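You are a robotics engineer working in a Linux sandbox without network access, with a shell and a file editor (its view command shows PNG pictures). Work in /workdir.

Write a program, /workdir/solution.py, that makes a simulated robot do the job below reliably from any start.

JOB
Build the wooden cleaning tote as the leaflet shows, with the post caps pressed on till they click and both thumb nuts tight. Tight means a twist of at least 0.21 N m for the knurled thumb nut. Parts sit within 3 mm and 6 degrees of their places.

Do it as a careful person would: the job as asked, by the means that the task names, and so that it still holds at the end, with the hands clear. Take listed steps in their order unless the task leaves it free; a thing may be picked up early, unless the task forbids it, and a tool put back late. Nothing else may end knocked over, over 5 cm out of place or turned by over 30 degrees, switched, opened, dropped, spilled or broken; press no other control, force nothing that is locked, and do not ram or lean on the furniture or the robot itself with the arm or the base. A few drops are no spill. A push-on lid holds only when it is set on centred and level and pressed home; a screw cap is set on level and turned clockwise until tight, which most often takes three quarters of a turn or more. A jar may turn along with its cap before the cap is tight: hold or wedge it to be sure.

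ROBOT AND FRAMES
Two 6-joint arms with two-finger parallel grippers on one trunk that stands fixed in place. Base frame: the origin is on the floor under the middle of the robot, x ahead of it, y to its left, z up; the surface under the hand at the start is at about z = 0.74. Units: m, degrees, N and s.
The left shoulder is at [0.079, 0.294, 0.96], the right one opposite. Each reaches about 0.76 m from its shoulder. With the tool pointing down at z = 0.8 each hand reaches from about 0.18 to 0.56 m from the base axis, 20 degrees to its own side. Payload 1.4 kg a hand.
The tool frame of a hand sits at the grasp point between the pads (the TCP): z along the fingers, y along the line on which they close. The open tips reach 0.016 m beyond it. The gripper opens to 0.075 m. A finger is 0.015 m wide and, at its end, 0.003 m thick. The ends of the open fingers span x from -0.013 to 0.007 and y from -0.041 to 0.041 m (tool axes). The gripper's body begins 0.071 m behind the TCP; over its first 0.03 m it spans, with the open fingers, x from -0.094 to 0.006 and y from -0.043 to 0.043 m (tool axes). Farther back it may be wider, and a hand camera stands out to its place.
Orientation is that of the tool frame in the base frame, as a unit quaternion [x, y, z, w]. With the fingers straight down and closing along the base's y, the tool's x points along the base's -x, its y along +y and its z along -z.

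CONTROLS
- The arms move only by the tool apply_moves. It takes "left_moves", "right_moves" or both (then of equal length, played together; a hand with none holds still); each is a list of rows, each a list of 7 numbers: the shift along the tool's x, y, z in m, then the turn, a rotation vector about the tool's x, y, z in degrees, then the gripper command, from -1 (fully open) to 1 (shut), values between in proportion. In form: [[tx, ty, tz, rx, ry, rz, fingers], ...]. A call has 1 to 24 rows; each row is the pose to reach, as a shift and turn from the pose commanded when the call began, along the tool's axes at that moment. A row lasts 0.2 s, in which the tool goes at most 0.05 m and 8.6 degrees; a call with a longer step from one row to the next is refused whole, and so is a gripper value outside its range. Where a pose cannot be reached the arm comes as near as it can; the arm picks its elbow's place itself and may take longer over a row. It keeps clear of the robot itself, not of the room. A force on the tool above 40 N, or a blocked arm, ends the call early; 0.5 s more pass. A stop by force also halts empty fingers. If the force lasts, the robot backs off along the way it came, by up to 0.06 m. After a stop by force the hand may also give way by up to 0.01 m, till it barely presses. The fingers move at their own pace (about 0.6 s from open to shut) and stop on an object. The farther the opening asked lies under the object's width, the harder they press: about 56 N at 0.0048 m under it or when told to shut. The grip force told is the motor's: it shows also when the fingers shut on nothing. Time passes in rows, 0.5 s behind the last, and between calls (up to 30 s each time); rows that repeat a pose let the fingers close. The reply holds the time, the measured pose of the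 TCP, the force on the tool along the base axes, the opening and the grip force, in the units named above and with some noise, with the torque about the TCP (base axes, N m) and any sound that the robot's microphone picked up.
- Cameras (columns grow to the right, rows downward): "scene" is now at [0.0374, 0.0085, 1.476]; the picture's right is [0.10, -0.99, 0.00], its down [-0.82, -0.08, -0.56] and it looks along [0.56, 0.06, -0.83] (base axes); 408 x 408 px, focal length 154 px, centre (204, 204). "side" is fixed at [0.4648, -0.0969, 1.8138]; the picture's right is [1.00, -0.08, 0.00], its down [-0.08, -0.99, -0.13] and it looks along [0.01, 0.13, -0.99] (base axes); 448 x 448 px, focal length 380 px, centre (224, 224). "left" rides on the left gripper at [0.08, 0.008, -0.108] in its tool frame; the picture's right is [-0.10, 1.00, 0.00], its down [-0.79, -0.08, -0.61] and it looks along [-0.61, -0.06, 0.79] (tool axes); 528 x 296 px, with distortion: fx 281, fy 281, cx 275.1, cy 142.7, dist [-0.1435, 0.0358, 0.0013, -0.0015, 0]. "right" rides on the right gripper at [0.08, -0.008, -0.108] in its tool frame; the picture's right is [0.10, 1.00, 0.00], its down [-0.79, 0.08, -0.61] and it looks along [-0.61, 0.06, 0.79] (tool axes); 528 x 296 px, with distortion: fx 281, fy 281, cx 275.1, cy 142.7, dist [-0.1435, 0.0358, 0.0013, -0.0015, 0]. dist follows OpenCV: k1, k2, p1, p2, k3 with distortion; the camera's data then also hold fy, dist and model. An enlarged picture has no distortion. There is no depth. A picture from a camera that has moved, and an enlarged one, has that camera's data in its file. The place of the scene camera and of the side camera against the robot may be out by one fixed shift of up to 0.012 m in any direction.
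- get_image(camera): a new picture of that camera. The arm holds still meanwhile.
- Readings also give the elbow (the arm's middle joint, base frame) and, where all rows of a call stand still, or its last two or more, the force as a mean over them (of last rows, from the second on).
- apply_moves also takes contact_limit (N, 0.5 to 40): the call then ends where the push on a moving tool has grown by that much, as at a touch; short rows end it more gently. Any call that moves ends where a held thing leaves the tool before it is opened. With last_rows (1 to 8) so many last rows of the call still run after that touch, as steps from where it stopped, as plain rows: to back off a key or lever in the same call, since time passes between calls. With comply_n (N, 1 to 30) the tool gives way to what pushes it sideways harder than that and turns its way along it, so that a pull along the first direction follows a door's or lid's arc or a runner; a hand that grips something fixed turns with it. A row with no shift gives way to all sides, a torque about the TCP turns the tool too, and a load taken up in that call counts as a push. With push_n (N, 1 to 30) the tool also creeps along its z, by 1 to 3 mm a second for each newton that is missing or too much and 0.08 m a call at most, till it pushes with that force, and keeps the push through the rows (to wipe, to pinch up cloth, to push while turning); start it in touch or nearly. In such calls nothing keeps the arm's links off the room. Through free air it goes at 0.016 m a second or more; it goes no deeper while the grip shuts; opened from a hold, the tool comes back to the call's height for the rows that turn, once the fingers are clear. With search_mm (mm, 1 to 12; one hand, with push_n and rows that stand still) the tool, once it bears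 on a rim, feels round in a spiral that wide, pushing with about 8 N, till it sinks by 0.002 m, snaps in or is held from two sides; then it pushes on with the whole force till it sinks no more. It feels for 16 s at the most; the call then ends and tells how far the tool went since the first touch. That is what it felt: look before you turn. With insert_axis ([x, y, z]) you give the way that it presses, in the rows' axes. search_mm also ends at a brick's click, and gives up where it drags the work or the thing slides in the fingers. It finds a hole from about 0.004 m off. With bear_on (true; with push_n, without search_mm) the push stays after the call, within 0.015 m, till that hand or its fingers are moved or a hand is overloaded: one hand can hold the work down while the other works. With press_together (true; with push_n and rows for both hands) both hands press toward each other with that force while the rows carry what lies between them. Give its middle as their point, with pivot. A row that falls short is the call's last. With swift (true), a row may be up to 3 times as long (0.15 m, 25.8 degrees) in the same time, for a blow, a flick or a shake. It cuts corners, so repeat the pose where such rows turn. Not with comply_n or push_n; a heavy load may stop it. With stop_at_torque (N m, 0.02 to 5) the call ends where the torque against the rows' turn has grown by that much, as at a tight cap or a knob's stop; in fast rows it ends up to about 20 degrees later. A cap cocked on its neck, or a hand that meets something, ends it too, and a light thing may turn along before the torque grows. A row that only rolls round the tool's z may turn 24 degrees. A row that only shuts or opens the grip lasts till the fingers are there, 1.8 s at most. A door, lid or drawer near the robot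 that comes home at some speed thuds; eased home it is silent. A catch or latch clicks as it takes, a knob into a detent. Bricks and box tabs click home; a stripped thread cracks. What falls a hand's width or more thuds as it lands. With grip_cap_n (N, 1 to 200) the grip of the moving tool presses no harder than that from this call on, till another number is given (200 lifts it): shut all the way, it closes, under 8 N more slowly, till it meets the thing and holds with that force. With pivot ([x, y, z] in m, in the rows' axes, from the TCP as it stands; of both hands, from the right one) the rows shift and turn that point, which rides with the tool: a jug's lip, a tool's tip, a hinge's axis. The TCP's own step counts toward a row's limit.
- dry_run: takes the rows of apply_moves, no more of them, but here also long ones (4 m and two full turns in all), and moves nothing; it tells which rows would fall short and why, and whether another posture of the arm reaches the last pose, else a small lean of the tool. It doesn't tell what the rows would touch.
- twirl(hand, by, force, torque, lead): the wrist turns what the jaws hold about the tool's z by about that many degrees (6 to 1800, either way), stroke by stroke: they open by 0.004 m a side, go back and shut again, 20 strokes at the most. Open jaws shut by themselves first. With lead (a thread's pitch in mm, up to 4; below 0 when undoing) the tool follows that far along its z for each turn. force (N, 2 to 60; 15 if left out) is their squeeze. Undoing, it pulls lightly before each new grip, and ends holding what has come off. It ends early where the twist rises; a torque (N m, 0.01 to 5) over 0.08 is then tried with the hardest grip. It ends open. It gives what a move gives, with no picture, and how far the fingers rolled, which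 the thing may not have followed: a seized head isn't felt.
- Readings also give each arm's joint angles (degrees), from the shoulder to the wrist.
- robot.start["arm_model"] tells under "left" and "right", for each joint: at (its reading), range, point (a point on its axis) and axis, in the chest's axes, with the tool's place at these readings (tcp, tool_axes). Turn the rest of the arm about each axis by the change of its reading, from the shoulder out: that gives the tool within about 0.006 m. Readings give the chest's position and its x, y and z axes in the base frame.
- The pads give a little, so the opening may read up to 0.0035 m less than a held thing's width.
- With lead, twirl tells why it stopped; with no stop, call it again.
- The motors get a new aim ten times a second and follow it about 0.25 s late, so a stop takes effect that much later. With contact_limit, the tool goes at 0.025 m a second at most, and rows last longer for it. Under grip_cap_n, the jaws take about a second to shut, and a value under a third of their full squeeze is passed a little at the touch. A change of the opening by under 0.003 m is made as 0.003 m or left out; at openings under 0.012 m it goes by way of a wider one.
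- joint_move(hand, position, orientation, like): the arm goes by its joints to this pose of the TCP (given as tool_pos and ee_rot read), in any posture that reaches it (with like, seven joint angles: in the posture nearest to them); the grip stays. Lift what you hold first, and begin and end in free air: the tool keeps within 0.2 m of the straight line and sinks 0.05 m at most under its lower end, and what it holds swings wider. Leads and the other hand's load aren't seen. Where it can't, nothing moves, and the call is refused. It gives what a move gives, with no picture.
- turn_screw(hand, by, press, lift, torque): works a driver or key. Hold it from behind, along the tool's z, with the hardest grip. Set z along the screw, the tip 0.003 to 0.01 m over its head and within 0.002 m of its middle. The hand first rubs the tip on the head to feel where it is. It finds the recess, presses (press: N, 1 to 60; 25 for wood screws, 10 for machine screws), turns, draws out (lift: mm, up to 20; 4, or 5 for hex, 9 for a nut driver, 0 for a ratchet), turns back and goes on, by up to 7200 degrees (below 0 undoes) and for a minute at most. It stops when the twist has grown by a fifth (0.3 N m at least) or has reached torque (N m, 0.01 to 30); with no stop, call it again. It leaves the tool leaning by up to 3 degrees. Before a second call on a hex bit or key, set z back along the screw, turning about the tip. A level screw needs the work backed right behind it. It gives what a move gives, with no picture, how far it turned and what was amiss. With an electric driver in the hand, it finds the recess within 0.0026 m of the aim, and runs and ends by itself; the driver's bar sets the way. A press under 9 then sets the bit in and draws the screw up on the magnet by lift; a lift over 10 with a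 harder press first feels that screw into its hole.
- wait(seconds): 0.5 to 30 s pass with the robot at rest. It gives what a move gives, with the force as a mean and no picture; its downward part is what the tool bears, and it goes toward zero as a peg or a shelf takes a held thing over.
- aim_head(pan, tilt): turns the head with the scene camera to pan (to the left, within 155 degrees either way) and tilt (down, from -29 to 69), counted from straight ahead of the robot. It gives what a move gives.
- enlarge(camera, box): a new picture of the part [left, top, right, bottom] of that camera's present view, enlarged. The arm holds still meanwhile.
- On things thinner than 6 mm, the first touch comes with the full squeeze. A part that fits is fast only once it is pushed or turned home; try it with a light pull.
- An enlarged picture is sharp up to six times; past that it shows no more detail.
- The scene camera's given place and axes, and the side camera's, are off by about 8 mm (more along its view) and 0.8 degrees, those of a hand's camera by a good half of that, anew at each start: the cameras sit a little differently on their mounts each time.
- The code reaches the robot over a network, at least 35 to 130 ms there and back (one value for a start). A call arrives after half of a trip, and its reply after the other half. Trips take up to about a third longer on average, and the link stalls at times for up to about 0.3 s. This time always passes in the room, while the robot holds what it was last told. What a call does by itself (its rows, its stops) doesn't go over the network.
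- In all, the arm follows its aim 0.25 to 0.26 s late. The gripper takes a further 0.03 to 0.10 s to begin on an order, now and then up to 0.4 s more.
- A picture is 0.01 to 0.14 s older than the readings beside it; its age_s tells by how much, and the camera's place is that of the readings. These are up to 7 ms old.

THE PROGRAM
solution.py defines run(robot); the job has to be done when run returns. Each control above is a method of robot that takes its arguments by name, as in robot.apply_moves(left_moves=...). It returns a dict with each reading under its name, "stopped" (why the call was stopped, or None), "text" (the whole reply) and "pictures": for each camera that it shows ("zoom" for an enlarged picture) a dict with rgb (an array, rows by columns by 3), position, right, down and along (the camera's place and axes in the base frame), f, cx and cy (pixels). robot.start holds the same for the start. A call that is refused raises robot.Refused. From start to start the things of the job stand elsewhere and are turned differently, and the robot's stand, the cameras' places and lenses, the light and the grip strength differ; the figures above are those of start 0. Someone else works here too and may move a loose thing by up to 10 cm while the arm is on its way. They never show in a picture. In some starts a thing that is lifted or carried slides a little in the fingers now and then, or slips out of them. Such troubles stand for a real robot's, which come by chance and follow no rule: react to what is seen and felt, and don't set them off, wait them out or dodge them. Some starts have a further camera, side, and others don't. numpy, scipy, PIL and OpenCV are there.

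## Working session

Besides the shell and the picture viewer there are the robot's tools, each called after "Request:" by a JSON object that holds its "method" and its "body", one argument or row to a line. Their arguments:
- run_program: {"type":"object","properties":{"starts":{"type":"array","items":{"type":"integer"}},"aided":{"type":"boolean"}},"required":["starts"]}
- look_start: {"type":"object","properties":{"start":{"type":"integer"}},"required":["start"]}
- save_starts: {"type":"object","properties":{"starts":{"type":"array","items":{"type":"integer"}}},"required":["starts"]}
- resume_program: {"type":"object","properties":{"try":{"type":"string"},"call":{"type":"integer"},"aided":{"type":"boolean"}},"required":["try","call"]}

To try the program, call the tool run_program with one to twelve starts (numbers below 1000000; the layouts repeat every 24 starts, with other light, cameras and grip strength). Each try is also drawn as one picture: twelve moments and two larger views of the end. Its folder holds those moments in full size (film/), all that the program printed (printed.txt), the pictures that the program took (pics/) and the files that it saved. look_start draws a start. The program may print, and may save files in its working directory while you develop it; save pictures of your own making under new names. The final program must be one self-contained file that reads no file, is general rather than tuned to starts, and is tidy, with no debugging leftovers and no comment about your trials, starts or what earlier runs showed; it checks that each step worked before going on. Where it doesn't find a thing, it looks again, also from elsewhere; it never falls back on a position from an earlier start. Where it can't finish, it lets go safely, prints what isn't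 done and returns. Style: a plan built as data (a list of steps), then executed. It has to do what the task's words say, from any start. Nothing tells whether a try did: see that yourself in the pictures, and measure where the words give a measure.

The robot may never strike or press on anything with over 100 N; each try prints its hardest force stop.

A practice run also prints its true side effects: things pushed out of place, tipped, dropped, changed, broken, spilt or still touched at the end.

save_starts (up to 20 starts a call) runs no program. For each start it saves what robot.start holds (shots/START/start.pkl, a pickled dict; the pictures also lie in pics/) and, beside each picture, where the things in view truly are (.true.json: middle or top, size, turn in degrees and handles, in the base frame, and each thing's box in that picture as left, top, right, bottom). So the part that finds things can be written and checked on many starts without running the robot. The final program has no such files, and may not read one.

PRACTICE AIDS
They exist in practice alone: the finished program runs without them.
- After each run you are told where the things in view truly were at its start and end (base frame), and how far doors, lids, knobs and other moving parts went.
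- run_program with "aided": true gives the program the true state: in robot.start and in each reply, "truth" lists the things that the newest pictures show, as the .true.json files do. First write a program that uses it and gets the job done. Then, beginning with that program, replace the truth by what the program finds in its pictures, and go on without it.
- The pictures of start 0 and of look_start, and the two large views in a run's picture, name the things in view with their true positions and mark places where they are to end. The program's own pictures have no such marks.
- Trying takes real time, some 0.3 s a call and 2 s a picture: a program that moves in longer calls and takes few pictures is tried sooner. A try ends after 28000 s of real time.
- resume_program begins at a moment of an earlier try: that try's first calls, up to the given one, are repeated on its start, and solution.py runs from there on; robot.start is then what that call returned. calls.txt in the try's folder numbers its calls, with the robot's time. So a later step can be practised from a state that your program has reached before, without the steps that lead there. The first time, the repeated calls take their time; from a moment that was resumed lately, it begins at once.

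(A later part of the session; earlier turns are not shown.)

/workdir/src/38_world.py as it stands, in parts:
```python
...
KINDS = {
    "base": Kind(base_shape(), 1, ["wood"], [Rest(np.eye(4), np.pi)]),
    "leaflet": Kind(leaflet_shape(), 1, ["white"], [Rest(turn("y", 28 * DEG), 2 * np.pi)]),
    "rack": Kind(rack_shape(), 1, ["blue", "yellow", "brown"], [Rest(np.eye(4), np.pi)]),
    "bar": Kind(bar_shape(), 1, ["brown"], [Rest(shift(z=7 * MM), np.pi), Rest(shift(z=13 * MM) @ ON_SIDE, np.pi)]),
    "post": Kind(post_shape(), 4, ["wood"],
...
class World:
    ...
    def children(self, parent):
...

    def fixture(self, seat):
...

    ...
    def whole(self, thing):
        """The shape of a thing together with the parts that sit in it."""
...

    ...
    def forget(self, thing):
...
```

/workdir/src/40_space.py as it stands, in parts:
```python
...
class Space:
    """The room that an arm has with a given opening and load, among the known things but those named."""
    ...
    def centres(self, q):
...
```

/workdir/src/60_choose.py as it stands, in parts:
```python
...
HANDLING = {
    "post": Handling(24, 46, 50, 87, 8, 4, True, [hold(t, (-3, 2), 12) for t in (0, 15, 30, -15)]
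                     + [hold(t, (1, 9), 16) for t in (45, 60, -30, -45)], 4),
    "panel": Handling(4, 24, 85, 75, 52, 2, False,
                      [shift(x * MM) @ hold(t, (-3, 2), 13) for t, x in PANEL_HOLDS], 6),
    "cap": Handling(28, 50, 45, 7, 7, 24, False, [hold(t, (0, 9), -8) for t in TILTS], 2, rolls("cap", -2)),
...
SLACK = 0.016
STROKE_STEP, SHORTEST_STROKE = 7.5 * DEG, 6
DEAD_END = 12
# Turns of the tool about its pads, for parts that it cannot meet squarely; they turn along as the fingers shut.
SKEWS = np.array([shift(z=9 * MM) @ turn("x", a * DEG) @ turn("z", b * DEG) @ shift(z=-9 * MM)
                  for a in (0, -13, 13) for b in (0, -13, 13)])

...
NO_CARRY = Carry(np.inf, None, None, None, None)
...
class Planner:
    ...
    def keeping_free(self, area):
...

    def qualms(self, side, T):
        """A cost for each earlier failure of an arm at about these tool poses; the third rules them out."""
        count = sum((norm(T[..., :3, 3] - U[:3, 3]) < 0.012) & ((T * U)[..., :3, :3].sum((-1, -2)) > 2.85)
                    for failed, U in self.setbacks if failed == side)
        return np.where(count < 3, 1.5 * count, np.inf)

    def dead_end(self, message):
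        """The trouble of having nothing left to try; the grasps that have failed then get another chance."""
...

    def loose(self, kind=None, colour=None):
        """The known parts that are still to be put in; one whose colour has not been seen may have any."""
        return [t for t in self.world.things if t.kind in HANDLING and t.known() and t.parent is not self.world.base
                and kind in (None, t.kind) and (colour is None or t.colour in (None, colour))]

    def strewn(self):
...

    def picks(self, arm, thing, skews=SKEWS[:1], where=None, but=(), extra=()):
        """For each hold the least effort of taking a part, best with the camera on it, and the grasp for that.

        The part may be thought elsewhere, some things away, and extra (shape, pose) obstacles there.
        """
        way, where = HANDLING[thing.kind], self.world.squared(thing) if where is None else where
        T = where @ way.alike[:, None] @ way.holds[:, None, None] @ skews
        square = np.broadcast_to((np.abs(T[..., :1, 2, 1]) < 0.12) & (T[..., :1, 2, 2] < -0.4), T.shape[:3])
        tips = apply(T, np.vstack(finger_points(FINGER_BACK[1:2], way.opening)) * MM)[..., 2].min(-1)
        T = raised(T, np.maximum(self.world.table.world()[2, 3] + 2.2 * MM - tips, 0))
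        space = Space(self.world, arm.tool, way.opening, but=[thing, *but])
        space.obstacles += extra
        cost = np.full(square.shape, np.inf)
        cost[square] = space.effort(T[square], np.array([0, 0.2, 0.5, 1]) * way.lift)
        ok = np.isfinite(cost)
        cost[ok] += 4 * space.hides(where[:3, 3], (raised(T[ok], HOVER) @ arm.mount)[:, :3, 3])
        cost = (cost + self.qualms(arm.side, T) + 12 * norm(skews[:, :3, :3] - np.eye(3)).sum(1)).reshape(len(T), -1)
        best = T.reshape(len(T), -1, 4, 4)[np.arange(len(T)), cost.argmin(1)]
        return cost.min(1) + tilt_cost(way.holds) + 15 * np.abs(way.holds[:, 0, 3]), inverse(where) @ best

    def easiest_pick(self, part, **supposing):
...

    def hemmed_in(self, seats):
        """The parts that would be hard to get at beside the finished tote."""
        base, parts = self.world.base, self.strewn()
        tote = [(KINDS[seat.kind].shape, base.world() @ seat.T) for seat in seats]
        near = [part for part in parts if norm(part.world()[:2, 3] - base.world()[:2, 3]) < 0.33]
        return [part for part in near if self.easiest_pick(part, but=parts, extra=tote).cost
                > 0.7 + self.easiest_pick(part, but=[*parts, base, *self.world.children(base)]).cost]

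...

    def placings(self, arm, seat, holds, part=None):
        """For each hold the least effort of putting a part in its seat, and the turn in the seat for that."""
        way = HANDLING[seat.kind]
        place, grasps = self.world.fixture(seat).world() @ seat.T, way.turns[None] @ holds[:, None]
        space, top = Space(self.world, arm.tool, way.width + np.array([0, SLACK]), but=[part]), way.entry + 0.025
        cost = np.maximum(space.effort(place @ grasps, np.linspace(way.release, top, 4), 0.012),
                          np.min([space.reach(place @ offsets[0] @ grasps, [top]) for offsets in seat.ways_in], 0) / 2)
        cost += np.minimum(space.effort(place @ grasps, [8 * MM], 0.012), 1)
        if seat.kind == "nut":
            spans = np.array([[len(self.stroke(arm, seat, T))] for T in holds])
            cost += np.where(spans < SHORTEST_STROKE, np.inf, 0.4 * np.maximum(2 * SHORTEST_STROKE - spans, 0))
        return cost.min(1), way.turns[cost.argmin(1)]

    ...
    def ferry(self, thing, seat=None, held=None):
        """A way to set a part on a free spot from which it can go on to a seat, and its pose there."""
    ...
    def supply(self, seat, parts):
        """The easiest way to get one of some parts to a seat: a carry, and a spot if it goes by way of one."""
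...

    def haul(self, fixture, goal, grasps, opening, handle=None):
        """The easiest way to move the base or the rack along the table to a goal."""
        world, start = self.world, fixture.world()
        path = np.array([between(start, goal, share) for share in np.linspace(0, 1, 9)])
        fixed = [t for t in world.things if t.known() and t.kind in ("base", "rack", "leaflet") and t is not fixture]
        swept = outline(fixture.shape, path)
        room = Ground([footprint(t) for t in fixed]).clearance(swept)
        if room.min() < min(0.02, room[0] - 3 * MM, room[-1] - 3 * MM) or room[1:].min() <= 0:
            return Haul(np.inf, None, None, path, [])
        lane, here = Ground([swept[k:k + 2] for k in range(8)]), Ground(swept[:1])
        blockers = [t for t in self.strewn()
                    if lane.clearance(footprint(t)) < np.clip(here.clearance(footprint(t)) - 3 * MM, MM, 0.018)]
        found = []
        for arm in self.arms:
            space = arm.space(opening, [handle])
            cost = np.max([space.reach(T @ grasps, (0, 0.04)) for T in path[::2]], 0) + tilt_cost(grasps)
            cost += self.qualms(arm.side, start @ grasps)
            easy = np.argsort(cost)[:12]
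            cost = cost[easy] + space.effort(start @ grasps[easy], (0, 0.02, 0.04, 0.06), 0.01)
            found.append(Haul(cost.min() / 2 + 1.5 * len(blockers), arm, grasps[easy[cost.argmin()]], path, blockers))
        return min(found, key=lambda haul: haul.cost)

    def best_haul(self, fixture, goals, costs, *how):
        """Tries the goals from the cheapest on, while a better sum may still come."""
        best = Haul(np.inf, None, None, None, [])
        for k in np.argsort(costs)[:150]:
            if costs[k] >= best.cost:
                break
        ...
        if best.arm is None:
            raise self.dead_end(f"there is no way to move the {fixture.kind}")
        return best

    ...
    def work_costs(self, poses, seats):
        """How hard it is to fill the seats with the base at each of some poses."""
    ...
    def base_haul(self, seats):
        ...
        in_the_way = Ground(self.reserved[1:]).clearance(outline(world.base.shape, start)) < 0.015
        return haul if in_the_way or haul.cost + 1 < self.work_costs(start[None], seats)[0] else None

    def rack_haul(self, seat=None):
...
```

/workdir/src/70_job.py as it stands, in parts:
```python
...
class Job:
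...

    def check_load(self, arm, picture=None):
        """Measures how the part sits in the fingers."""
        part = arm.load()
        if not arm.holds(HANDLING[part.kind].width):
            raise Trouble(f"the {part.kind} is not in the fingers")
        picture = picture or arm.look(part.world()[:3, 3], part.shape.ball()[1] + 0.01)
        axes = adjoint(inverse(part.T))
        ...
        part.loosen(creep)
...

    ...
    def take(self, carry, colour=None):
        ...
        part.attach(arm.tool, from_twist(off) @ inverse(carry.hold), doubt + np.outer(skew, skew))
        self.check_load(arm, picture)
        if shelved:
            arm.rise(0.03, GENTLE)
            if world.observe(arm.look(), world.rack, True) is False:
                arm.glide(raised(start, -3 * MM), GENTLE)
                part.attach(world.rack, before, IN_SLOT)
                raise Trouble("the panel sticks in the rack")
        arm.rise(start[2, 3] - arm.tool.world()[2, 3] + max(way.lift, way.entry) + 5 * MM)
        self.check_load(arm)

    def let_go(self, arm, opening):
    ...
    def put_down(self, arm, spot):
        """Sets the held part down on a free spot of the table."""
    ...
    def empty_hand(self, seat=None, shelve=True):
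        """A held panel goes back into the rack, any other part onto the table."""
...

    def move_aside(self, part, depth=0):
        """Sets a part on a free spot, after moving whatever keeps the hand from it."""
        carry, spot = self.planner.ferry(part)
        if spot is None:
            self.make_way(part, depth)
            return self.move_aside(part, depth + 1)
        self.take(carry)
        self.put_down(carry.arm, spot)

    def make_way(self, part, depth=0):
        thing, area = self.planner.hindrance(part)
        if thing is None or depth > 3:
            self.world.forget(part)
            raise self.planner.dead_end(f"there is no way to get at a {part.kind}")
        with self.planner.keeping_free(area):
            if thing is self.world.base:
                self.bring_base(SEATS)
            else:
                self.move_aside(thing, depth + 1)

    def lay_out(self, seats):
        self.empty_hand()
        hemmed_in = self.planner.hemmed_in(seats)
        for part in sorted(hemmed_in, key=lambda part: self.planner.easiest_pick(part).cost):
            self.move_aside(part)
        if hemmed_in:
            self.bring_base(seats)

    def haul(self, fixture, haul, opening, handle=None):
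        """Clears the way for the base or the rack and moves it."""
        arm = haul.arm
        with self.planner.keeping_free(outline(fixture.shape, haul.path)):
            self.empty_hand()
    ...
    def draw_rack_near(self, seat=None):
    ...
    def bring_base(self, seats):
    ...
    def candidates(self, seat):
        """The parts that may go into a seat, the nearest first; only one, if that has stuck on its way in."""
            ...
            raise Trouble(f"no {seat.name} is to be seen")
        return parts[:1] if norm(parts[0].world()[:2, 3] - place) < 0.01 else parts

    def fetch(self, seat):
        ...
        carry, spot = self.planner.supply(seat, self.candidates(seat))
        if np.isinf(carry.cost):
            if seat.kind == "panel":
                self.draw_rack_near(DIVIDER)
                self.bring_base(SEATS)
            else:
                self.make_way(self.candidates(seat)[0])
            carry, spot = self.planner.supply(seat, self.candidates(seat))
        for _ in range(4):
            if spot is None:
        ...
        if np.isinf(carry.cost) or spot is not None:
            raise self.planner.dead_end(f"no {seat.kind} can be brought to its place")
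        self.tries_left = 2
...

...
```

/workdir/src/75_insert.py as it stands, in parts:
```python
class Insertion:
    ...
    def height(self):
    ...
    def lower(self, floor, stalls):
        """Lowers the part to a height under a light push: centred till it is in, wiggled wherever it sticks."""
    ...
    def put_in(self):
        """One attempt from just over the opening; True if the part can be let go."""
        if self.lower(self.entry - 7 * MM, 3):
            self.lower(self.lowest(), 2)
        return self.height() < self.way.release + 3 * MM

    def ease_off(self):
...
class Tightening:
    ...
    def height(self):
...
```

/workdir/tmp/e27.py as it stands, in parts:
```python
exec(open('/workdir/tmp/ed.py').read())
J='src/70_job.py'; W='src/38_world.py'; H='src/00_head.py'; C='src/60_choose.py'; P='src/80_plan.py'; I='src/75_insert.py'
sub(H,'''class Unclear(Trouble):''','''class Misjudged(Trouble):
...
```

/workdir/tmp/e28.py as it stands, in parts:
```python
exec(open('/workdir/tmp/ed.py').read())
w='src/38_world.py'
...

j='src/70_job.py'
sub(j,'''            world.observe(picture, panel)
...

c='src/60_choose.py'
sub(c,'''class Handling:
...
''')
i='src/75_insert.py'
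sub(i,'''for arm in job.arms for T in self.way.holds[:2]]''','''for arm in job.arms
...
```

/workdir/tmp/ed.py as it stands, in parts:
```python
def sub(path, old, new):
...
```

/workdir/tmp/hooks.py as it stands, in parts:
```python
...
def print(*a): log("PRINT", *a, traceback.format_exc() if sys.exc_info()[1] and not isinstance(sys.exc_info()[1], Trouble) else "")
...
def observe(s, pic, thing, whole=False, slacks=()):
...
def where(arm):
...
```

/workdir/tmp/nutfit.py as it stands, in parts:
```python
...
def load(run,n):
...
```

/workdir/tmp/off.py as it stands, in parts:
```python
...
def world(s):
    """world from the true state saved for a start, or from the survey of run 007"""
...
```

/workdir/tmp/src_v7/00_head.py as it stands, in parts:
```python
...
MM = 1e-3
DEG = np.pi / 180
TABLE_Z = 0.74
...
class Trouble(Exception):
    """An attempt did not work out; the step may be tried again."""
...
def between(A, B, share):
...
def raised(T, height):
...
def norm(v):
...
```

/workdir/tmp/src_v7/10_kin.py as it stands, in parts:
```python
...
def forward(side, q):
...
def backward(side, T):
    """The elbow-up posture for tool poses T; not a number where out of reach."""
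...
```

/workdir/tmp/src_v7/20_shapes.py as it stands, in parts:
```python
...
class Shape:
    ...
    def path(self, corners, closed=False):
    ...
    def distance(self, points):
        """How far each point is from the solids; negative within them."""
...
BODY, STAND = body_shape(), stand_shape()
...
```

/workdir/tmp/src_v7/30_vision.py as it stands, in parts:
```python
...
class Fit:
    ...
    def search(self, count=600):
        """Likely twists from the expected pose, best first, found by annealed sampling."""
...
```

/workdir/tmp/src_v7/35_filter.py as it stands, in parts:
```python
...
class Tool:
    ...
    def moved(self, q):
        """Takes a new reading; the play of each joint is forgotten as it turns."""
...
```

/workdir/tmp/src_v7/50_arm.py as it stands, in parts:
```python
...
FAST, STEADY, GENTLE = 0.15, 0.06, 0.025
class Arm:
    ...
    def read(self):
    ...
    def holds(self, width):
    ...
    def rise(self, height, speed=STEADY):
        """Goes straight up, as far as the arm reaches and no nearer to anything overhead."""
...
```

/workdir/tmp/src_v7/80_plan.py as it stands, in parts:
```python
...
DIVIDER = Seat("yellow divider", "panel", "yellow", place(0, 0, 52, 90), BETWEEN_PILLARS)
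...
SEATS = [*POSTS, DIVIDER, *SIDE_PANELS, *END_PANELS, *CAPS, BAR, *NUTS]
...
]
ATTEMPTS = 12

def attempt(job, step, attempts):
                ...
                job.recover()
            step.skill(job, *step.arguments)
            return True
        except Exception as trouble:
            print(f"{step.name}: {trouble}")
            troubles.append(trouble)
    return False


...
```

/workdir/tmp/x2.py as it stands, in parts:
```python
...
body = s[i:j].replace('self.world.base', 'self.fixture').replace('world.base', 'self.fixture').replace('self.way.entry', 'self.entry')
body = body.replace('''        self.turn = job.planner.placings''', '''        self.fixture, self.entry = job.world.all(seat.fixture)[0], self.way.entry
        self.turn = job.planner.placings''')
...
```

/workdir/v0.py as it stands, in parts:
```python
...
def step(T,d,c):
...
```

```bash
cd /workdir && cp -r src tmp/src_v8 && sed -n 1,45p src/00_head.py && ls tmp/*.py | tr '\n' ' ' && cat tmp/ed.py build.sh
```

```text
"""Builds the wooden cleaning tote with a two-armed robot.

The cameras feed one Kalman filter that holds the arms' joint errors, the
cameras' mounts and the pose of every part; it is corrected by fitting edge
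models to the pictures.  The job is a list of steps (PLAN) that run() executes.
Units are metres and radians unless a name says otherwise.
"""
import itertools
from collections import Counter, namedtuple
from contextlib import contextmanager, suppress

import cv2
import numpy as np
from scipy.linalg import block_diag
from scipy.optimize import linear_sum_assignment
from scipy.spatial import ConvexHull
from scipy.spatial.transform import Rotation

MM = 1e-3
DEG = np.pi / 180
TABLE_Z = 0.74
UP = np.array([0.0, 0.0, 1.0])


class Trouble(Exception):
    """An attempt did not work out; the step may be tried again."""


class Blocked(Trouble):
    """The arm was stopped by the force on it."""


class OutOfReach(Trouble):
    """The arm went as far as it can, and no harm is done."""


class Misjudged(Trouble):
    """A closer look calls for a new plan; nothing has been touched."""


class Unclear(Trouble):
    """A part is in the fingers, but the picture does not show how."""


# ---------------------------------------------------------------- geometry
tmp/b1.py tmp/b2.py tmp/b3.py tmp/b4.py tmp/b5.py tmp/c1.py tmp/capv.py tmp/e1.py tmp/e10.py tmp/e11.py tmp/e12.py tmp/e13.py tmp/e14.py tmp/e2.py tmp/e26.py tmp/e27.py tmp/e28.py tmp/e3.py tmp/e4.py tmp/e5.py tmp/e6.py tmp/e7.py tmp/e8.py tmp/e9.py tmp/ed.py tmp/ends.py tmp/f1.py tmp/f2.py tmp/f3.py tmp/f4.py tmp/f5.py tmp/f6.py tmp/flip.py tmp/g1.py tmp/g2.py tmp/g3.py tmp/g5.py tmp/g6.py tmp/hooks.py tmp/k1.py tmp/k2.py tmp/mk.py tmp/nutfit.py tmp/off.py tmp/p1.py tmp/p2.py tmp/p3.py tmp/p4.py tmp/r1.py tmp/r2.py tmp/r3.py tmp/r4.py tmp/r5.py tmp/r6.py tmp/r7.py tmp/reh.py tmp/rr.py tmp/s1.py tmp/s2.py tmp/s3.py tmp/solution_031.py tmp/st.py tmp/stitch.py tmp/sv.py tmp/sv2.py tmp/sv3.py tmp/t1.py tmp/t2.py tmp/t3.py tmp/t4.py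 tmp/t5.py tmp/t6.py tmp/t7.py tmp/x1.py tmp/x2.py tmp/x_body.py tmp/x_stand.py def sub(path, old, new):
    path='/workdir/'+path; s=open(path).read(); assert s.count(old)==1, (path, old[:70], s.count(old)); open(path,'w').write(s.replace(old,new))
def between(path, a, b, new):
    path='/workdir/'+path; s=open(path).read(); assert s.count(a)==1, (path, a, s.count(a)); i=s.index(a); j=s.index(b,i+1); open(path,'w').write(s[:i]+new+s[j:])
#!/bin/bash
# usage: build.sh [extra dev files...]
cd /workdir; cat src/*.py "$@" > solution.py; python3 -m py_compile solution.py && echo built $(wc -l < solution.py)
```

```bash
cd /workdir && grep -h -B6 "out of reach" runs/032_start102/out.txt runs/032_start92/out.txt | grep -v "see#\|OVER" | cut -c1-260 | head -30; echo; grep -c "would meet the robot" runs/0{26,27,30,32}_*/out.txt | grep -v ":0"; cat tmp/x_body.py | head -40
```

```text
[ 242  365]   route room 17 mid 29 10 via [-36  12  84  72   2  91 -54  10  92  37   3  46]
[ 244  380]  swing l p[243.  15. 809.] q[-62.  30. 107.  41.   1.  49.] (0.3)
[ 247  381]  settle True [1.2 0.9 3.3] (0.0)
[ 248  382] REPLY apply_moves None ["left hand out of reach, approached as far as the arm can: row 3 (row 3: the arm would meet the robot's body; short by 0.008 m and 0.0 degrees)"]
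--
[ 710 1022]  swing r p[212. -59. 811.] q[ 59.  25. 116.  41.  -1. -26.] (0.9)
[ 713 1025]  settle True [0.  1.2 1.8] (0.0)
[ 714 1026] REPLY apply_moves None ["right hand out of reach, approached as far as the arm can: row 6 (row 6: the arm would meet the robot's body; short by 0.004 m and 0.0 degrees)"]

runs/032_start102/out.txt:1
runs/032_start87/out.txt:25
runs/032_start92/out.txt:1

def run(robot):
    import pickle
    W=World(); arms=[Arm(robot,W,s) for s in SIDES]; rng=np.random.default_rng(1); out=[]
    for arm in arms: arm.swing(PARKED*(SIDES[arm.side],1,1,1,1,1))
    for arm in arms:
        arm.swing(np.array([-10*SIDES[arm.side],10,95,75,0,0])*DEG)
        arm.grip(.024); arm.robot.wait(seconds=1); cur=arm.read(); n=0
        while n<120:
            yaw=rng.uniform(-np.pi,np.pi); tilt=rng.choice([0,0,15,30,42,60,-15,-28,-45])*DEG; y=SIDES[arm.side]*rng.uniform(-.3,.5); z=rng.choice([.75,.76,.79,.82,.86])
            T=pointing(np.stack(np.broadcast_arrays(np.linspace(.31,.142,22),y,z),-1),yaw,tilt)
            T=np.concatenate([raised(T[:1],.12),T])
            q=backward(arm.side,T); ok=np.isfinite(strain(q))
            if not ok[:8].all(): continue
            T=T[:ok.argmin()] if not ok.all() else T
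            if Space(W,arm.tool,.05).room(backward(arm.side,T[-1:]))[0][0]>.015 and 0: continue
            rows=[[*map(float,v[:3]),*map(float,v[3:]/DEG),.36] for v in [to_twist(inverse(cur)@t) for t in T]]
            try: text=robot.dry_run(**{arm.side+'_moves':rows})['text']
            except robot.Refused as e: text='REFUSED '+str(e)
            out.append((arm.side,T,text)); n+=1
            pass
        arm.swing(PARKED*(SIDES[arm.side],1,1,1,1,1))
    pickle.dump(out,open('body.pkl','wb'))
```

```bash
cd /workdir && cat src/10_kin.py; ls runs/*/body.pkl; cat > tmp/bd.py <<'E'
exec(open('/workdir/tmp/off.py').read())
W,arms,P=world(15)
for side,q,drop in [('left',[-62,30,107,41,1,49],15),('right',[59,25,116,41,-1,-26],30),('left',[-61,45,81,76,25,98],42),('left',[-60,34,100,46,19,31],5)]:
    arm=arms[side=='right']; sp=Space(W,arm.tool,.05)
    T=forward(side,np.array(q)*DEG)
    for d in (0,drop,45):
        c=sp.centres(backward(side,raised(T,-d*MM))); g=BODY.distance(c)-sp.radii; k=np.argsort(g)[:3]
        print(side,d,[(int(i),len(g),round(g[i]*1e3),(c[i]*1e3).round().tolist()) for i in k])
E
python3 tmp/bd.py
```

```text
# -------------------------------------------------------------- kinematics

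SIDES = {"left": 1, "right": -1}
UPPER_ARM, FOREARM, ELBOW_OFFSET, WRIST = 0.264, 0.245, 0.06, 0.0738
TOOL = shift(0.044, 0, 0.1663)
JOINT_AXES = "zyyyxz"
JOINT_LOW = np.array([-125, -45, 32, -87, -70, -115]) * DEG
JOINT_HIGH = np.array([125, 100, 170, 87, 70, 115]) * DEG
JOINT_SPARE = np.array([8, 8, 14, 8, 8, 8]) * DEG
JOINT_EASE = np.array([20, 15, 28, 10, 30, 20]) * DEG


def chain(side, q):
    """The frames of the six joints and of the tool, for one posture or many."""
    links = (shift(0.06, 0.3 * SIDES[side], 0.96), shift(0.02), shift(z=UPPER_ARM),
             shift(-ELBOW_OFFSET, 0, FOREARM), shift(z=WRIST), np.eye(4))
    frames, T = [], np.eye(4)
    for k, (link, axis) in enumerate(zip(links, JOINT_AXES)):
        T = T @ link @ turn(axis, q[..., k])
        frames.append(T)
    return frames + [T @ TOOL]


def forward(side, q):
    return chain(side, q)[-1]


def backward(side, T):
    """The elbow-up posture for tool poses T; not a number where out of reach."""
    w = (T @ inverse(TOOL))[..., :3, 3] - (0.06, 0.3 * SIDES[side], 0.96)
    q1 = np.arctan2(w[..., 1], w[..., 0])
    local = turn("z", -q1) @ T
    pitch = np.arctan2(local[..., 0, 2], local[..., 2, 2]) % (2 * np.pi)
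    q5 = -np.arcsin(np.clip(local[..., 1, 2], -1, 1))
    q6 = np.arctan2(local[..., 1, 0], local[..., 1, 1])
    r = norm(w[..., :2]) - 0.02 - WRIST * np.sin(pitch)
    z = w[..., 2] - WRIST * np.cos(pitch)
    lower = np.hypot(FOREARM, ELBOW_OFFSET)
    cosine = (r * r + z * z - UPPER_ARM ** 2 - lower ** 2) / (2 * UPPER_ARM * lower)
    bend = np.arccos(np.where(np.abs(cosine) < 1, cosine, np.nan))
    q2 = np.arctan2(r, z) - np.arctan2(lower * np.sin(bend), UPPER_ARM + lower * np.cos(bend))
    q3 = bend + np.arctan2(ELBOW_OFFSET, FOREARM)
    return np.stack([q1, q2, q3, pitch - q2 - q3, q5, q6], -1)


def strain(q):
    """How near postures come to the ends of the joints' ranges; infinite beyond them."""
    spare = np.minimum(q - JOINT_LOW, JOINT_HIGH - q) / JOINT_EASE
    cost = 2 * np.maximum(1 - spare, 0) ** 2 + 5 * np.maximum(1 - 2 * spare, 0) ** 2
    return np.where((spare > 0.1).all(-1), cost.sum(-1), np.inf)


def joint_twists(side, q):
    """The twist of the tool, in its own axes, for a turn of each joint."""
    frames = chain(side, q)
    back = inverse(frames[-1])
    return np.stack([adjoint(back @ F)[:, 3 + "xyz".index(a)] for F, a in zip(frames, JOINT_AXES)], 1)


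def pointing(p, yaw, tilt=0.0):
    """A tool pose at p: fingers down and leaning by tilt towards yaw, the camera behind them."""
    p = np.asarray(p)
    return shift(p[..., 0], p[..., 1], p[..., 2]) @ turn("z", yaw) @ turn("y", np.pi - np.asarray(tilt))


runs/019_start0/body.pkl
runs/021_start0/body.pkl
left 0 [(45, 71, 16, [183.0, -53.0, 885.0]), (44, 71, 19, [190.0, -34.0, 883.0]), (40, 71, 20, [197.0, -16.0, 857.0])]
left 15 [(45, 71, 7, [183.0, -53.0, 870.0]), (44, 71, 13, [190.0, -34.0, 868.0]), (46, 71, 15, [190.0, -50.0, 882.0])]
left 45 [(45, 71, 6, [183.0, -53.0, 840.0]), (46, 71, 9, [190.0, -50.0, 852.0]), (44, 71, 13, [190.0, -34.0, 838.0])]
right 0 [(15, 71, 9, [186.0, -60.0, 856.0]), (18, 71, 9, [186.0, -68.0, 869.0]), (16, 71, 11, [188.0, -39.0, 855.0])]
right 30 [(18, 71, 9, [186.0, -68.0, 839.0]), (15, 71, 9, [186.0, -60.0, 826.0]), (16, 71, 11, [188.0, -39.0, 825.0])]
right 45 [(18, 71, 9, [186.0, -68.0, 824.0]), (15, 71, 9, [186.0, -60.0, 811.0]), (16, 71, 11, [188.0, -39.0, 810.0])]
left 0 [(37, 71, 12, [183.0, -14.0, 874.0]), (34, 71, 14, [185.0, -12.0, 858.0]), (31, 71, 16, [185.0, -9.0, 846.0])]
left 42 [(40, 71, 5, [182.0, -19.0, 853.0]), (37, 71, 9, [183.0, -14.0, 832.0]), (44, 71, 12, [180.0, -30.0, 883.0])]
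left 45 [(40, 71, 5, [182.0, -19.0, 850.0]), (44, 71, 9, [180.0, -30.0, 880.0]), (37, 71, 9, [183.0, -14.0, 829.0])]
left 0 [(38, 71, 8, [184.0, -8.0, 868.0]), (35, 71, 8, [182.0, -11.0, 851.0]), (36, 71, 8, [182.0, -28.0, 854.0])]
left 5 [(38, 71, 7, [184.0, -8.0, 863.0]), (39, 71, 8, [184.0, -30.0, 867.0]), (35, 71, 8, [182.0, -11.0, 846.0])]
left 45 [(38, 71, 7, [184.0, -8.0, 823.0]), (39, 71, 7, [184.0, -30.0, 827.0]), (40, 71, 8, [185.0, -54.0, 831.0])]
```

```bash
cd /workdir && cat > tmp/bd2.py <<'E'
exec(open('/workdir/tmp/off.py').read())
import re
W,arms,P=world(15)
rows=[]
for f in ('runs/019_start0/body.pkl','runs/021_start0/body.pkl'):
  D=pickle.load(open(f,'rb')); print(f,len(D)); 
  for side,T,text in D:
    arm=arms[side=='right']; sp=Space(W,arm.tool,.024)
    m=re.search(r"row (\d+): the arm would meet the robot's body; short by ([\d.]+) m",text)
    c=sp.centres(backward(side,T)); g=BODY.distance(c.reshape(-1,3)).reshape(c.shape[:2])-sp.radii
    if m:
        r=int(m[1])-1; k=g[r].argmin(); rows.append((f[5:8],side[0],r,int(k),round(g[r,k]*1e3),round(float(m[2])*1e3),round(g[max(r-1,0)].min()*1e3),(c[r,k]*1e3).round().tolist()))
for r in sorted(rows,key=lambda r:(r[0],r[3])): print(r)
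print(D[0][2][:600])
E
python3 tmp/bd2.py | awk 'NR<=2 || NR%2==0' | cut -c1-200 | head -120
```

```text
runs/019_start0/body.pkl 440
runs/021_start0/body.pkl 240
('019', 'l', 15, 0, 11, 7, 19, [179.0, 24.0, 854.0])
('019', 'r', 21, 0, -17, 11, -11, [151.0, -411.0, 845.0])
('019', 'r', 14, 1, 21, 4, 29, [188.0, 153.0, 855.0])
('019', 'l', 16, 4, 7, 5, 14, [175.0, -154.0, 789.0])
('019', 'l', 17, 6, 0, 11, 8, [169.0, 219.0, 862.0])
('019', 'l', 15, 6, 13, 6, 21, [182.0, 121.0, 863.0])
('019', 'r', 15, 6, 13, 8, 21, [182.0, -332.0, 864.0])
('019', 'r', 18, 6, -3, 6, 5, [166.0, -389.0, 863.0])
('019', 'r', 19, 6, -4, 4, 2, [163.0, -178.0, 794.0])
('019', 'l', 15, 8, 5, 8, 11, [175.0, 412.0, 867.0])
('019', 'l', 15, 8, 9, 6, 16, [174.0, 445.0, 867.0])
('019', 'r', 16, 8, -1, 6, 6, [167.0, -56.0, 867.0])
('019', 'r', 16, 9, 4, 9, 10, [172.0, -16.0, 872.0])
('019', 'r', 14, 9, 19, 3, 27, [189.0, -3.0, 874.0])
('019', 'l', 14, 12, 11, 10, 17, [184.0, 441.0, 811.0])
('019', 'l', 13, 14, 14, 4, 19, [176.0, 454.0, 871.0])
('019', 'r', 13, 14, 15, 6, 23, [189.0, 118.0, 863.0])
('019', 'l', 17, 15, 10, 7, 18, [187.0, 279.0, 793.0])
('019', 'l', 16, 15, 15, 4, 23, [192.0, 303.0, 793.0])
('019', 'l', 18, 15, -8, 11, -1, [168.0, 238.0, 867.0])
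('019', 'r', 14, 15, 15, 6, 23, [192.0, -157.0, 865.0])
('019', 'r', 14, 15, 8, 11, 16, [185.0, -295.0, 865.0])
('019', 'l', 14, 16, 8, 12, 16, [184.0, 388.0, 872.0])
('019', 'r', 13, 16, 16, 5, 24, [192.0, -157.0, 872.0])
('019', 'l', 10, 17, 11, 3, 18, [188.0, 408.0, 867.0])
('019', 'r', 11, 17, 9, 10, 17, [186.0, -242.0, 867.0])
('019', 'r', 14, 17, 21, 8, 29, [198.0, -23.0, 823.0])
('019', 'r', 11, 17, 2, 11, 10, [179.0, -85.0, 867.0])
('019', 'l', 17, 18, 10, 3, 18, [187.0, 377.0, 817.0])
('019', 'l', 16, 18, -13, 6, -5, [164.0, 171.0, 846.0])
('019', 'l', 16, 18, 12, 8, 20, [189.0, 335.0, 798.0])
('019', 'l', 11, 18, 17, 11, 21, [189.0, 450.0, 868.0])
('019', 'r', 17, 18, 6, 7, 13, [183.0, -375.0, 807.0])
('019', 'r', 12, 18, 20, 4, 27, [195.0, 65.0, 876.0])
('019', 'r', 19, 18, -20, 11, -13, [157.0, -205.0, 850.0])
('019', 'r', 14, 18, 7, 7, 15, [184.0, -384.0, 850.0])
('019', 'r', 12, 22, 19, 10, 27, [196.0, 25.0, 863.0])
('019', 'r', 9, 22, 13, 7, 18, [180.0, 108.0, 884.0])
('019', 'r', 15, 23, 11, 10, 19, [179.0, 75.0, 854.0])
('019', 'r', 15, 23, 13, 10, 21, [180.0, -120.0, 854.0])
('019', 'r', 19, 27, -8, 9, 0, [161.0, -201.0, 854.0])
('019', 'r', 15, 27, 14, 7, 22, [182.0, -7.0, 789.0])
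('019', 'l', 15, 29, 14, 6, 22, [183.0, 423.0, 864.0])
('019', 'l', 19, 29, -5, 10, 0, [162.0, 362.0, 794.0])
('019', 'l', 16, 29, 6, 9, 13, [175.0, 17.0, 862.0])
('019', 'l', 15, 29, 13, 8, 20, [182.0, 408.0, 863.0])
('019', 'r', 18, 29, -4, 10, 0, [165.0, 87.0, 860.0])
('019', 'r', 18, 29, -2, 7, 6, [167.0, -67.0, 794.0])
('019', 'l', 15, 31, 8, 10, 15, [178.0, 280.0, 867.0])
('019', 'l', 16, 31, -2, 6, 0, [167.0, -55.0, 862.0])
('019', 'l', 15, 32, 11, 7, 19, [182.0, -137.0, 870.0])
('019', 'l', 20, 35, -14, 9, -8, [160.0, 429.0, 850.0])
('019', 'l', 14, 37, 8, 4, 16, [182.0, 54.0, 863.0])
('019', 'l', 14, 37, 12, 5, 20, [186.0, 62.0, 865.0])
('019', 'l', 13, 38, 12, 7, 19, [189.0, 350.0, 865.0])
('019', 'l', 16, 38, -14, 12, -8, [163.0, 2.0, 861.0])
('019', 'r', 14, 38, 11, 5, 18, [188.0, -206.0, 867.0])
('019', 'r', 17, 38, -4, 12, 4, [172.0, -84.0, 867.0])
('019', 'r', 16, 38, -5, 5, 0, [172.0, -197.0, 865.0])
('019', 'l', 14, 39, 9, 9, 16, [185.0, -10.0, 872.0])
('019', 'l', 13, 40, 15, 6, 23, [192.0, 53.0, 856.0])
('019', 'l', 14, 40, 13, 9, 21, [190.0, 75.0, 853.0])
('019', 'l', 13, 40, 16, 4, 24, [193.0, 84.0, 856.0])
('019', 'r', 13, 40, 14, 8, 22, [191.0, -404.0, 856.0])
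('019', 'r', 11, 40, 12, 7, 20, [189.0, -335.0, 867.0])
('019', 'l', 15, 41, 1, 7, 9, [178.0, 419.0, 820.0])
('019', 'l', 17, 41, -11, 11, -3, [166.0, 106.0, 850.0])
('019', 'l', 21, 41, -10, 11, -2, [167.0, 151.0, 817.0])
('019', 'l', 14, 41, 13, 8, 21, [190.0, 297.0, 820.0])
('019', 'l', 15, 41, 9, 7, 17, [186.0, 283.0, 850.0])
('019', 'l', 16, 41, -6, 12, 2, [171.0, 30.0, 850.0])
('019', 'l', 20, 41, -26, 11, -19, [150.0, -61.0, 850.0])
('019', 'r', 16, 41, 5, 5, 13, [182.0, -235.0, 850.0])
('019', 'r', 19, 41, -21, 9, -13, [156.0, -177.0, 850.0])
('019', 'r', 20, 41, -3, 4, 5, [174.0, -73.0, 807.0])
('019', 'r', 11, 41, 15, 12, 17, [189.0, -448.0, 798.0])
('019', 'r', 17, 41, -10, 10, -7, [167.0, -144.0, 820.0])
('019', 'r', 17, 41, -8, 3, -7, [169.0, -99.0, 820.0])
('019', 'l', 12, 45, 19, 7, 27, [195.0, 85.0, 873.0])
('019', 'l', 10, 46, 12, 10, 19, [187.0, 232.0, 882.0])
('019', 'l', 6, 46, 7, 4, 15, [188.0, -44.0, 846.0])
('019', 'l', 7, 46, 4, 8, 12, [185.0, -19.0, 846.0])
('019', 'l', 9, 46, 13, 3, 21, [194.0, 84.0, 846.0])
('019', 'l', 6, 46, 6, 4, 14, [187.0, -136.0, 846.0])
('019', 'l', 10, 46, 9, 9, 17, [188.0, 235.0, 876.0])
('019', 'l', 12, 46, 7, 7, 15, [188.0, 311.0, 798.0])
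('019', 'l', 10, 46, 11, 9, 18, [189.0, 196.0, 876.0])
('019', 'l', 4, 46, -11, 3, -3, [170.0, -42.0, 858.0])
('019', 'l', 11, 46, 14, 4, 22, [193.0, 210.0, 876.0])
('019', 'l', 14, 46, 20, 7, 28, [201.0, 77.0, 863.0])
('019', 'l', 11, 46, 11, 7, 18, [189.0, -51.0, 876.0])
('019', 'l', 8, 46, 10, 6, 18, [191.0, -7.0, 854.0])
('019', 'r', 7, 46, -13, 10, -5, [168.0, -388.0, 812.0])
('019', 'r', 8, 46, -1, 6, 7, [180.0, -399.0, 812.0])
('019', 'r', 9, 46, 9, 5, 16, [186.0, -450.0, 854.0])
('019', 'l', 9, 48, 11, 8, 19, [192.0, 371.0, 854.0])
('019', 'l', 8, 48, 11, 5, 19, [192.0, 381.0, 846.0])
('019', 'l', 7, 48, -1, 7, 7, [180.0, 427.0, 864.0])
('019', 'l', 10, 48, 12, 6, 19, [188.0, 447.0, 876.0])
('019', 'l', 11, 48, 13, 7, 21, [194.0, 354.0, 865.0])
('019', 'r', 13, 48, 17, 9, 25, [198.0, -81.0, 863.0])
('019', 'r', 9, 48, 10, 11, 17, [188.0, -199.0, 876.0])
('019', 'r', 11, 48, 23, 4, 30, [201.0, -106.0, 878.0])
('019', 'r', 8, 48, 9, 7, 17, [190.0, -88.0, 854.0])
('019', 'r', 8, 48, 11, 8, 19, [192.0, -96.0, 836.0])
('019', 'r', 6, 48, 8, 4, 16, [189.0, -153.0, 836.0])
('019', 'r', 4, 48, -16, 8, -8, [165.0, 0.0, 864.0])
('019', 'r', 8, 48, 12, 8, 20, [191.0, -221.0, 876.0])
('019', 'r', 10, 48, 18, 9, 26, [198.0, 64.0, 875.0])
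('019', 'r', 9, 48, 16, 4, 24, [197.0, 160.0, 836.0])
('019', 'r', 6, 48, 12, 6, 19, [187.0, -226.0, 882.0])
('019', 'r', 6, 48, 13, 5, 21, [194.0, 112.0, 846.0])
('019', 'r', 6, 48, 9, 5, 17, [188.0, -164.0, 876.0])
('019', 'r', 7, 48, -16, 9, -8, [165.0, 20.0, 798.0])
('019', 'r', 7, 48, 0, 12, 8, [181.0, -171.0, 824.0])
('019', 'r', 10, 48, 17, 8, 25, [198.0, -27.0, 865.0])
('019', 'r', 8, 49, 11, 4, 18, [192.0, -437.0, 870.0])
('019', 'l', 12, 52, 19, 4, 26, [196.0, 122.0, 880.0])
```

```bash
cd /workdir && cat > tmp/e33.py <<'E'
exec(open('/workdir/tmp/ed.py').read())
sub('src/00_head.py', '''class Unclear(Trouble):''', '''class DeadEnd(Trouble):
    """Nothing is left to try but what has failed before."""


class Unclear(Trouble):''')
C='src/60_choose.py'
sub(C, '''DEAD_END = 12
''', '''# Costs: of a grasp that is worth making room for, and of having no way to go on.
AWKWARD, DEAD_END = 5, 12
''')
sub(C, 'for a in (0, -13, 13) for b in (0, -13, 13)])', 'for a in (0, -8, 8) for b in (0, -13, 13)])')
between(C, '    def qualms(self', '    def loose(self', '''    def qualms(self, side, T):
        """A cost for each earlier failure of an arm at about these tool poses; the third rules them out."""
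        count = sum((norm(T[..., :3, 3] - U[:3, 3]) < 0.025) & ((T * U)[..., :3, :3].sum((-1, -2)) > 2.85)
                    for failed, U in self.setbacks if failed == side)
        return np.where(count < 3, 1.5 * count, np.inf)

''')
sub(C, '''    def picks(self, arm''', '''    def stuck(self, seat):
        """The loose parts that have stopped on their way into a seat."""
        place = (self.world.fixture(seat).world() @ seat.T)[:2, 3]
        return [part for part in self.loose(seat.kind) if norm(part.world()[:2, 3] - place) < 0.01]

    def picks(self, arm''')
sub(C, 'cost[ok] += 4 * space.hides', 'cost[ok] += 2 * space.hides')
sub(C, '''        cost = (cost + self.qualms(arm.side, T) + 12 * norm(skews[:, :3, :3] - np.eye(3)).sum(1)).reshape(len(T), -1)
''', '''        cost = (cost + self.qualms(arm.side, T) + 15 * norm(skews[:, :3, :3] - np.eye(3)).sum(1)).reshape(len(T), -1)
''')
between(C, '    def hemmed_in(self', '    def placings(self', '''    def hemmed_in(self, seats, place, margin, but=()):
        """The parts that would be harder to take by a margin, were the base at a place and some seats filled."""
        base, parts = self.world.base, self.strewn()
        away = [*parts, base, *self.world.children(base)]
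        tote = [(self.world.whole(base), place)] + [(KINDS[seat.kind].shape, place @ seat.T) for seat in seats]
        near = [part for part in parts if norm(part.world()[:2, 3] - place[:2, 3]) < 0.33]
        return [part for part in near if self.easiest_pick(part, but=away, extra=tote).cost
                > margin + self.easiest_pick(part, but=[*parts, *but]).cost]

    def hindrance(self, part, bearable):
        """What has to make way for a part that is too hard to take, if any helps, and the area that the hand needs."""
        base, place, cost = self.world.base, part.world()[:2, 3], self.easiest_pick(part).cost
        near = sorted((t for t in self.strewn() if t is not part and norm(t.world()[:2, 3] - place) < 0.2),
                      key=lambda t: norm(t.world()[:2, 3] - place))
        tote = [base, *self.world.children(base)]
        for groups in ([[t] for t in near], [near, tote], [near + tote]) if cost > bearable else ():
            options = [(self.easiest_pick(part, but=group), group[0]) for group in groups if group]
            carry, thing = min(options, key=lambda option: option[0].cost, default=(NO_CARRY, None))
            if carry.cost < cost - AWKWARD / 2:
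                space = carry.arm.space(HANDLING[part.kind].opening)
                centres = space.centres(backward(carry.arm.side, part.world() @ carry.grasp))
                return thing, centres[centres[:, 2] < TABLE_Z + 0.2, :2]
        return None, None

''')
sub(C, '''        space, top = Space(self.world, arm.tool, way.width + np.array([0, SLACK]), but=[part]), way.entry + 0.025
''', '''        space = Space(self.world, arm.tool, way.width + np.array([0, SLACK]), but=[part, *self.stuck(seat)])
        top = way.entry + 0.025
''')
sub(C, 'raise self.dead_end(f"there is no way to move', 'raise DeadEnd(f"there is no way to move')
sub(C, '''        return haul if in_the_way or haul.cost + 1 < self.work_costs(start[None], seats)[0] else None
''', '''        if in_the_way or haul.cost + 1 < self.work_costs(start[None], seats)[0]:
            trapped = self.hemmed_in([seat for seat in seats if seat.kind == "post"], haul.path[-1], AWKWARD / 2)
            return haul._replace(blockers=haul.blockers + [part for part in trapped if part not in haul.blockers])
        return None
''')
J='src/70_job.py'
sub(J, '''    def check_load(self, arm, picture=None):
        """Measures how the part sits in the fingers."""
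        part = arm.load()
        if not arm.holds(HANDLING[part.kind].width):
            raise Trouble(f"the {part.kind} is not in the fingers")
''', '''    def check_grip(self, arm):
        if not arm.holds(HANDLING[arm.load().kind].width):
            raise Trouble(f"the {arm.load().kind} is not in the fingers")

    def check_load(self, arm, picture=None):
        """Measures how the part sits in the fingers, allowing for a slide or a knock."""
        self.check_grip(arm)
        part = arm.load()
''')
sub(J, '''        self.check_load(arm, picture)
        if shelved:
            arm.rise(0.03, GENTLE)
''', '''        if shelved:
            self.check_grip(arm)
            world.observe(picture, part)
            arm.rise(0.03, GENTLE)
''')
sub(J, '''                raise Trouble("the panel sticks in the rack")
''', '''                raise Trouble("the panel sticks in the rack")
        else:
            self.check_load(arm, picture)
''')
between(J, '    def move_aside(self', '    def haul(self', '''    def move_aside(self, part, depth=0):
        """Sets a part on a free spot, after moving whatever keeps the hand from it."""
        self.make_way(part, depth)
        carry, spot = self.planner.ferry(part)
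        if spot is None:
            self.world.forget(part)
            raise DeadEnd(f"there is no way to get at a {part.kind}")
        self.take(carry)
        self.put_down(carry.arm, spot)

    def make_way(self, part, depth=0):
        """Moves what makes a part hard to take, as far as it can be moved."""
        for level in range(depth, 4):
            thing, area = self.planner.hindrance(part, AWKWARD + DEAD_END * depth)
            if thing is None:
                return
            with self.planner.keeping_free(area), suppress(DeadEnd):
                if thing is self.world.base:
                    self.bring_base(SEATS)
                else:
                    self.move_aside(thing, level + 1)

    def lay_out(self, seats):
        self.empty_hand()
        base = self.world.base
        hemmed_in = self.planner.hemmed_in(seats, base.world(), 0.7, but=[base, *self.world.children(base)])
        for part in sorted(hemmed_in, key=lambda part: self.planner.easiest_pick(part).cost):
            self.move_aside(part)
        if hemmed_in:
            self.bring_base(seats)

''')
sub(J, '''        return parts[:1] if norm(parts[0].world()[:2, 3] - place) < 0.01 else parts
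''', '''        return self.planner.stuck(seat) or parts
''')
sub(J, '''        if np.isinf(carry.cost):
            if seat.kind == "panel":
                self.draw_rack_near(DIVIDER)
                self.bring_base(SEATS)
            else:
                self.make_way(self.candidates(seat)[0])
            carry, spot = self.planner.supply(seat, self.candidates(seat))
''', '''        if carry.cost > AWKWARD:
            if seat.kind != "panel":
                self.make_way(carry.thing or self.candidates(seat)[0])
            elif np.isinf(carry.cost):
                self.draw_rack_near(DIVIDER)
                self.bring_base(SEATS)
            carry, spot = self.planner.supply(seat, self.candidates(seat))
''')
sub(J, 'raise self.planner.dead_end(f"no {seat.kind}', 'raise DeadEnd(f"no {seat.kind}')
I='src/75_insert.py'
sub(I, '''        """One attempt from just over the opening; True if the part can be let go."""
        if self.lower(self.entry - 7 * MM, 3):
            self.lower(self.lowest(), 2)
        return self.height() < self.way.release + 3 * MM
''', '''        """One attempt from just over the opening; True if the part has not jammed on its way and can be let go."""
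        lowest = self.lowest()
        if self.lower(self.entry - 7 * MM, 3):
            self.lower(lowest, 2)
        return self.height() < min(self.way.release + 3 * MM, lowest + 0.011)
''')
P='src/80_plan.py'
sub(P, '''            step.skill(job, *step.arguments)
            return True
        except Exception as trouble:
            print(f"{step.name}: {trouble}")
''', '''            if not troubles or isinstance(troubles[-1], DeadEnd):
                job.planner.setbacks.clear()
            step.skill(job, *step.arguments)
            return True
        except Exception as trouble:
            print(f"{step.name}: {trouble}")
''')
sub(P, 'ATTEMPTS = 12', 'ATTEMPTS = 16')
E
python3 tmp/e33.py && ./build.sh && grep -n "dead_end" src/*
```

```text
built 2665
```

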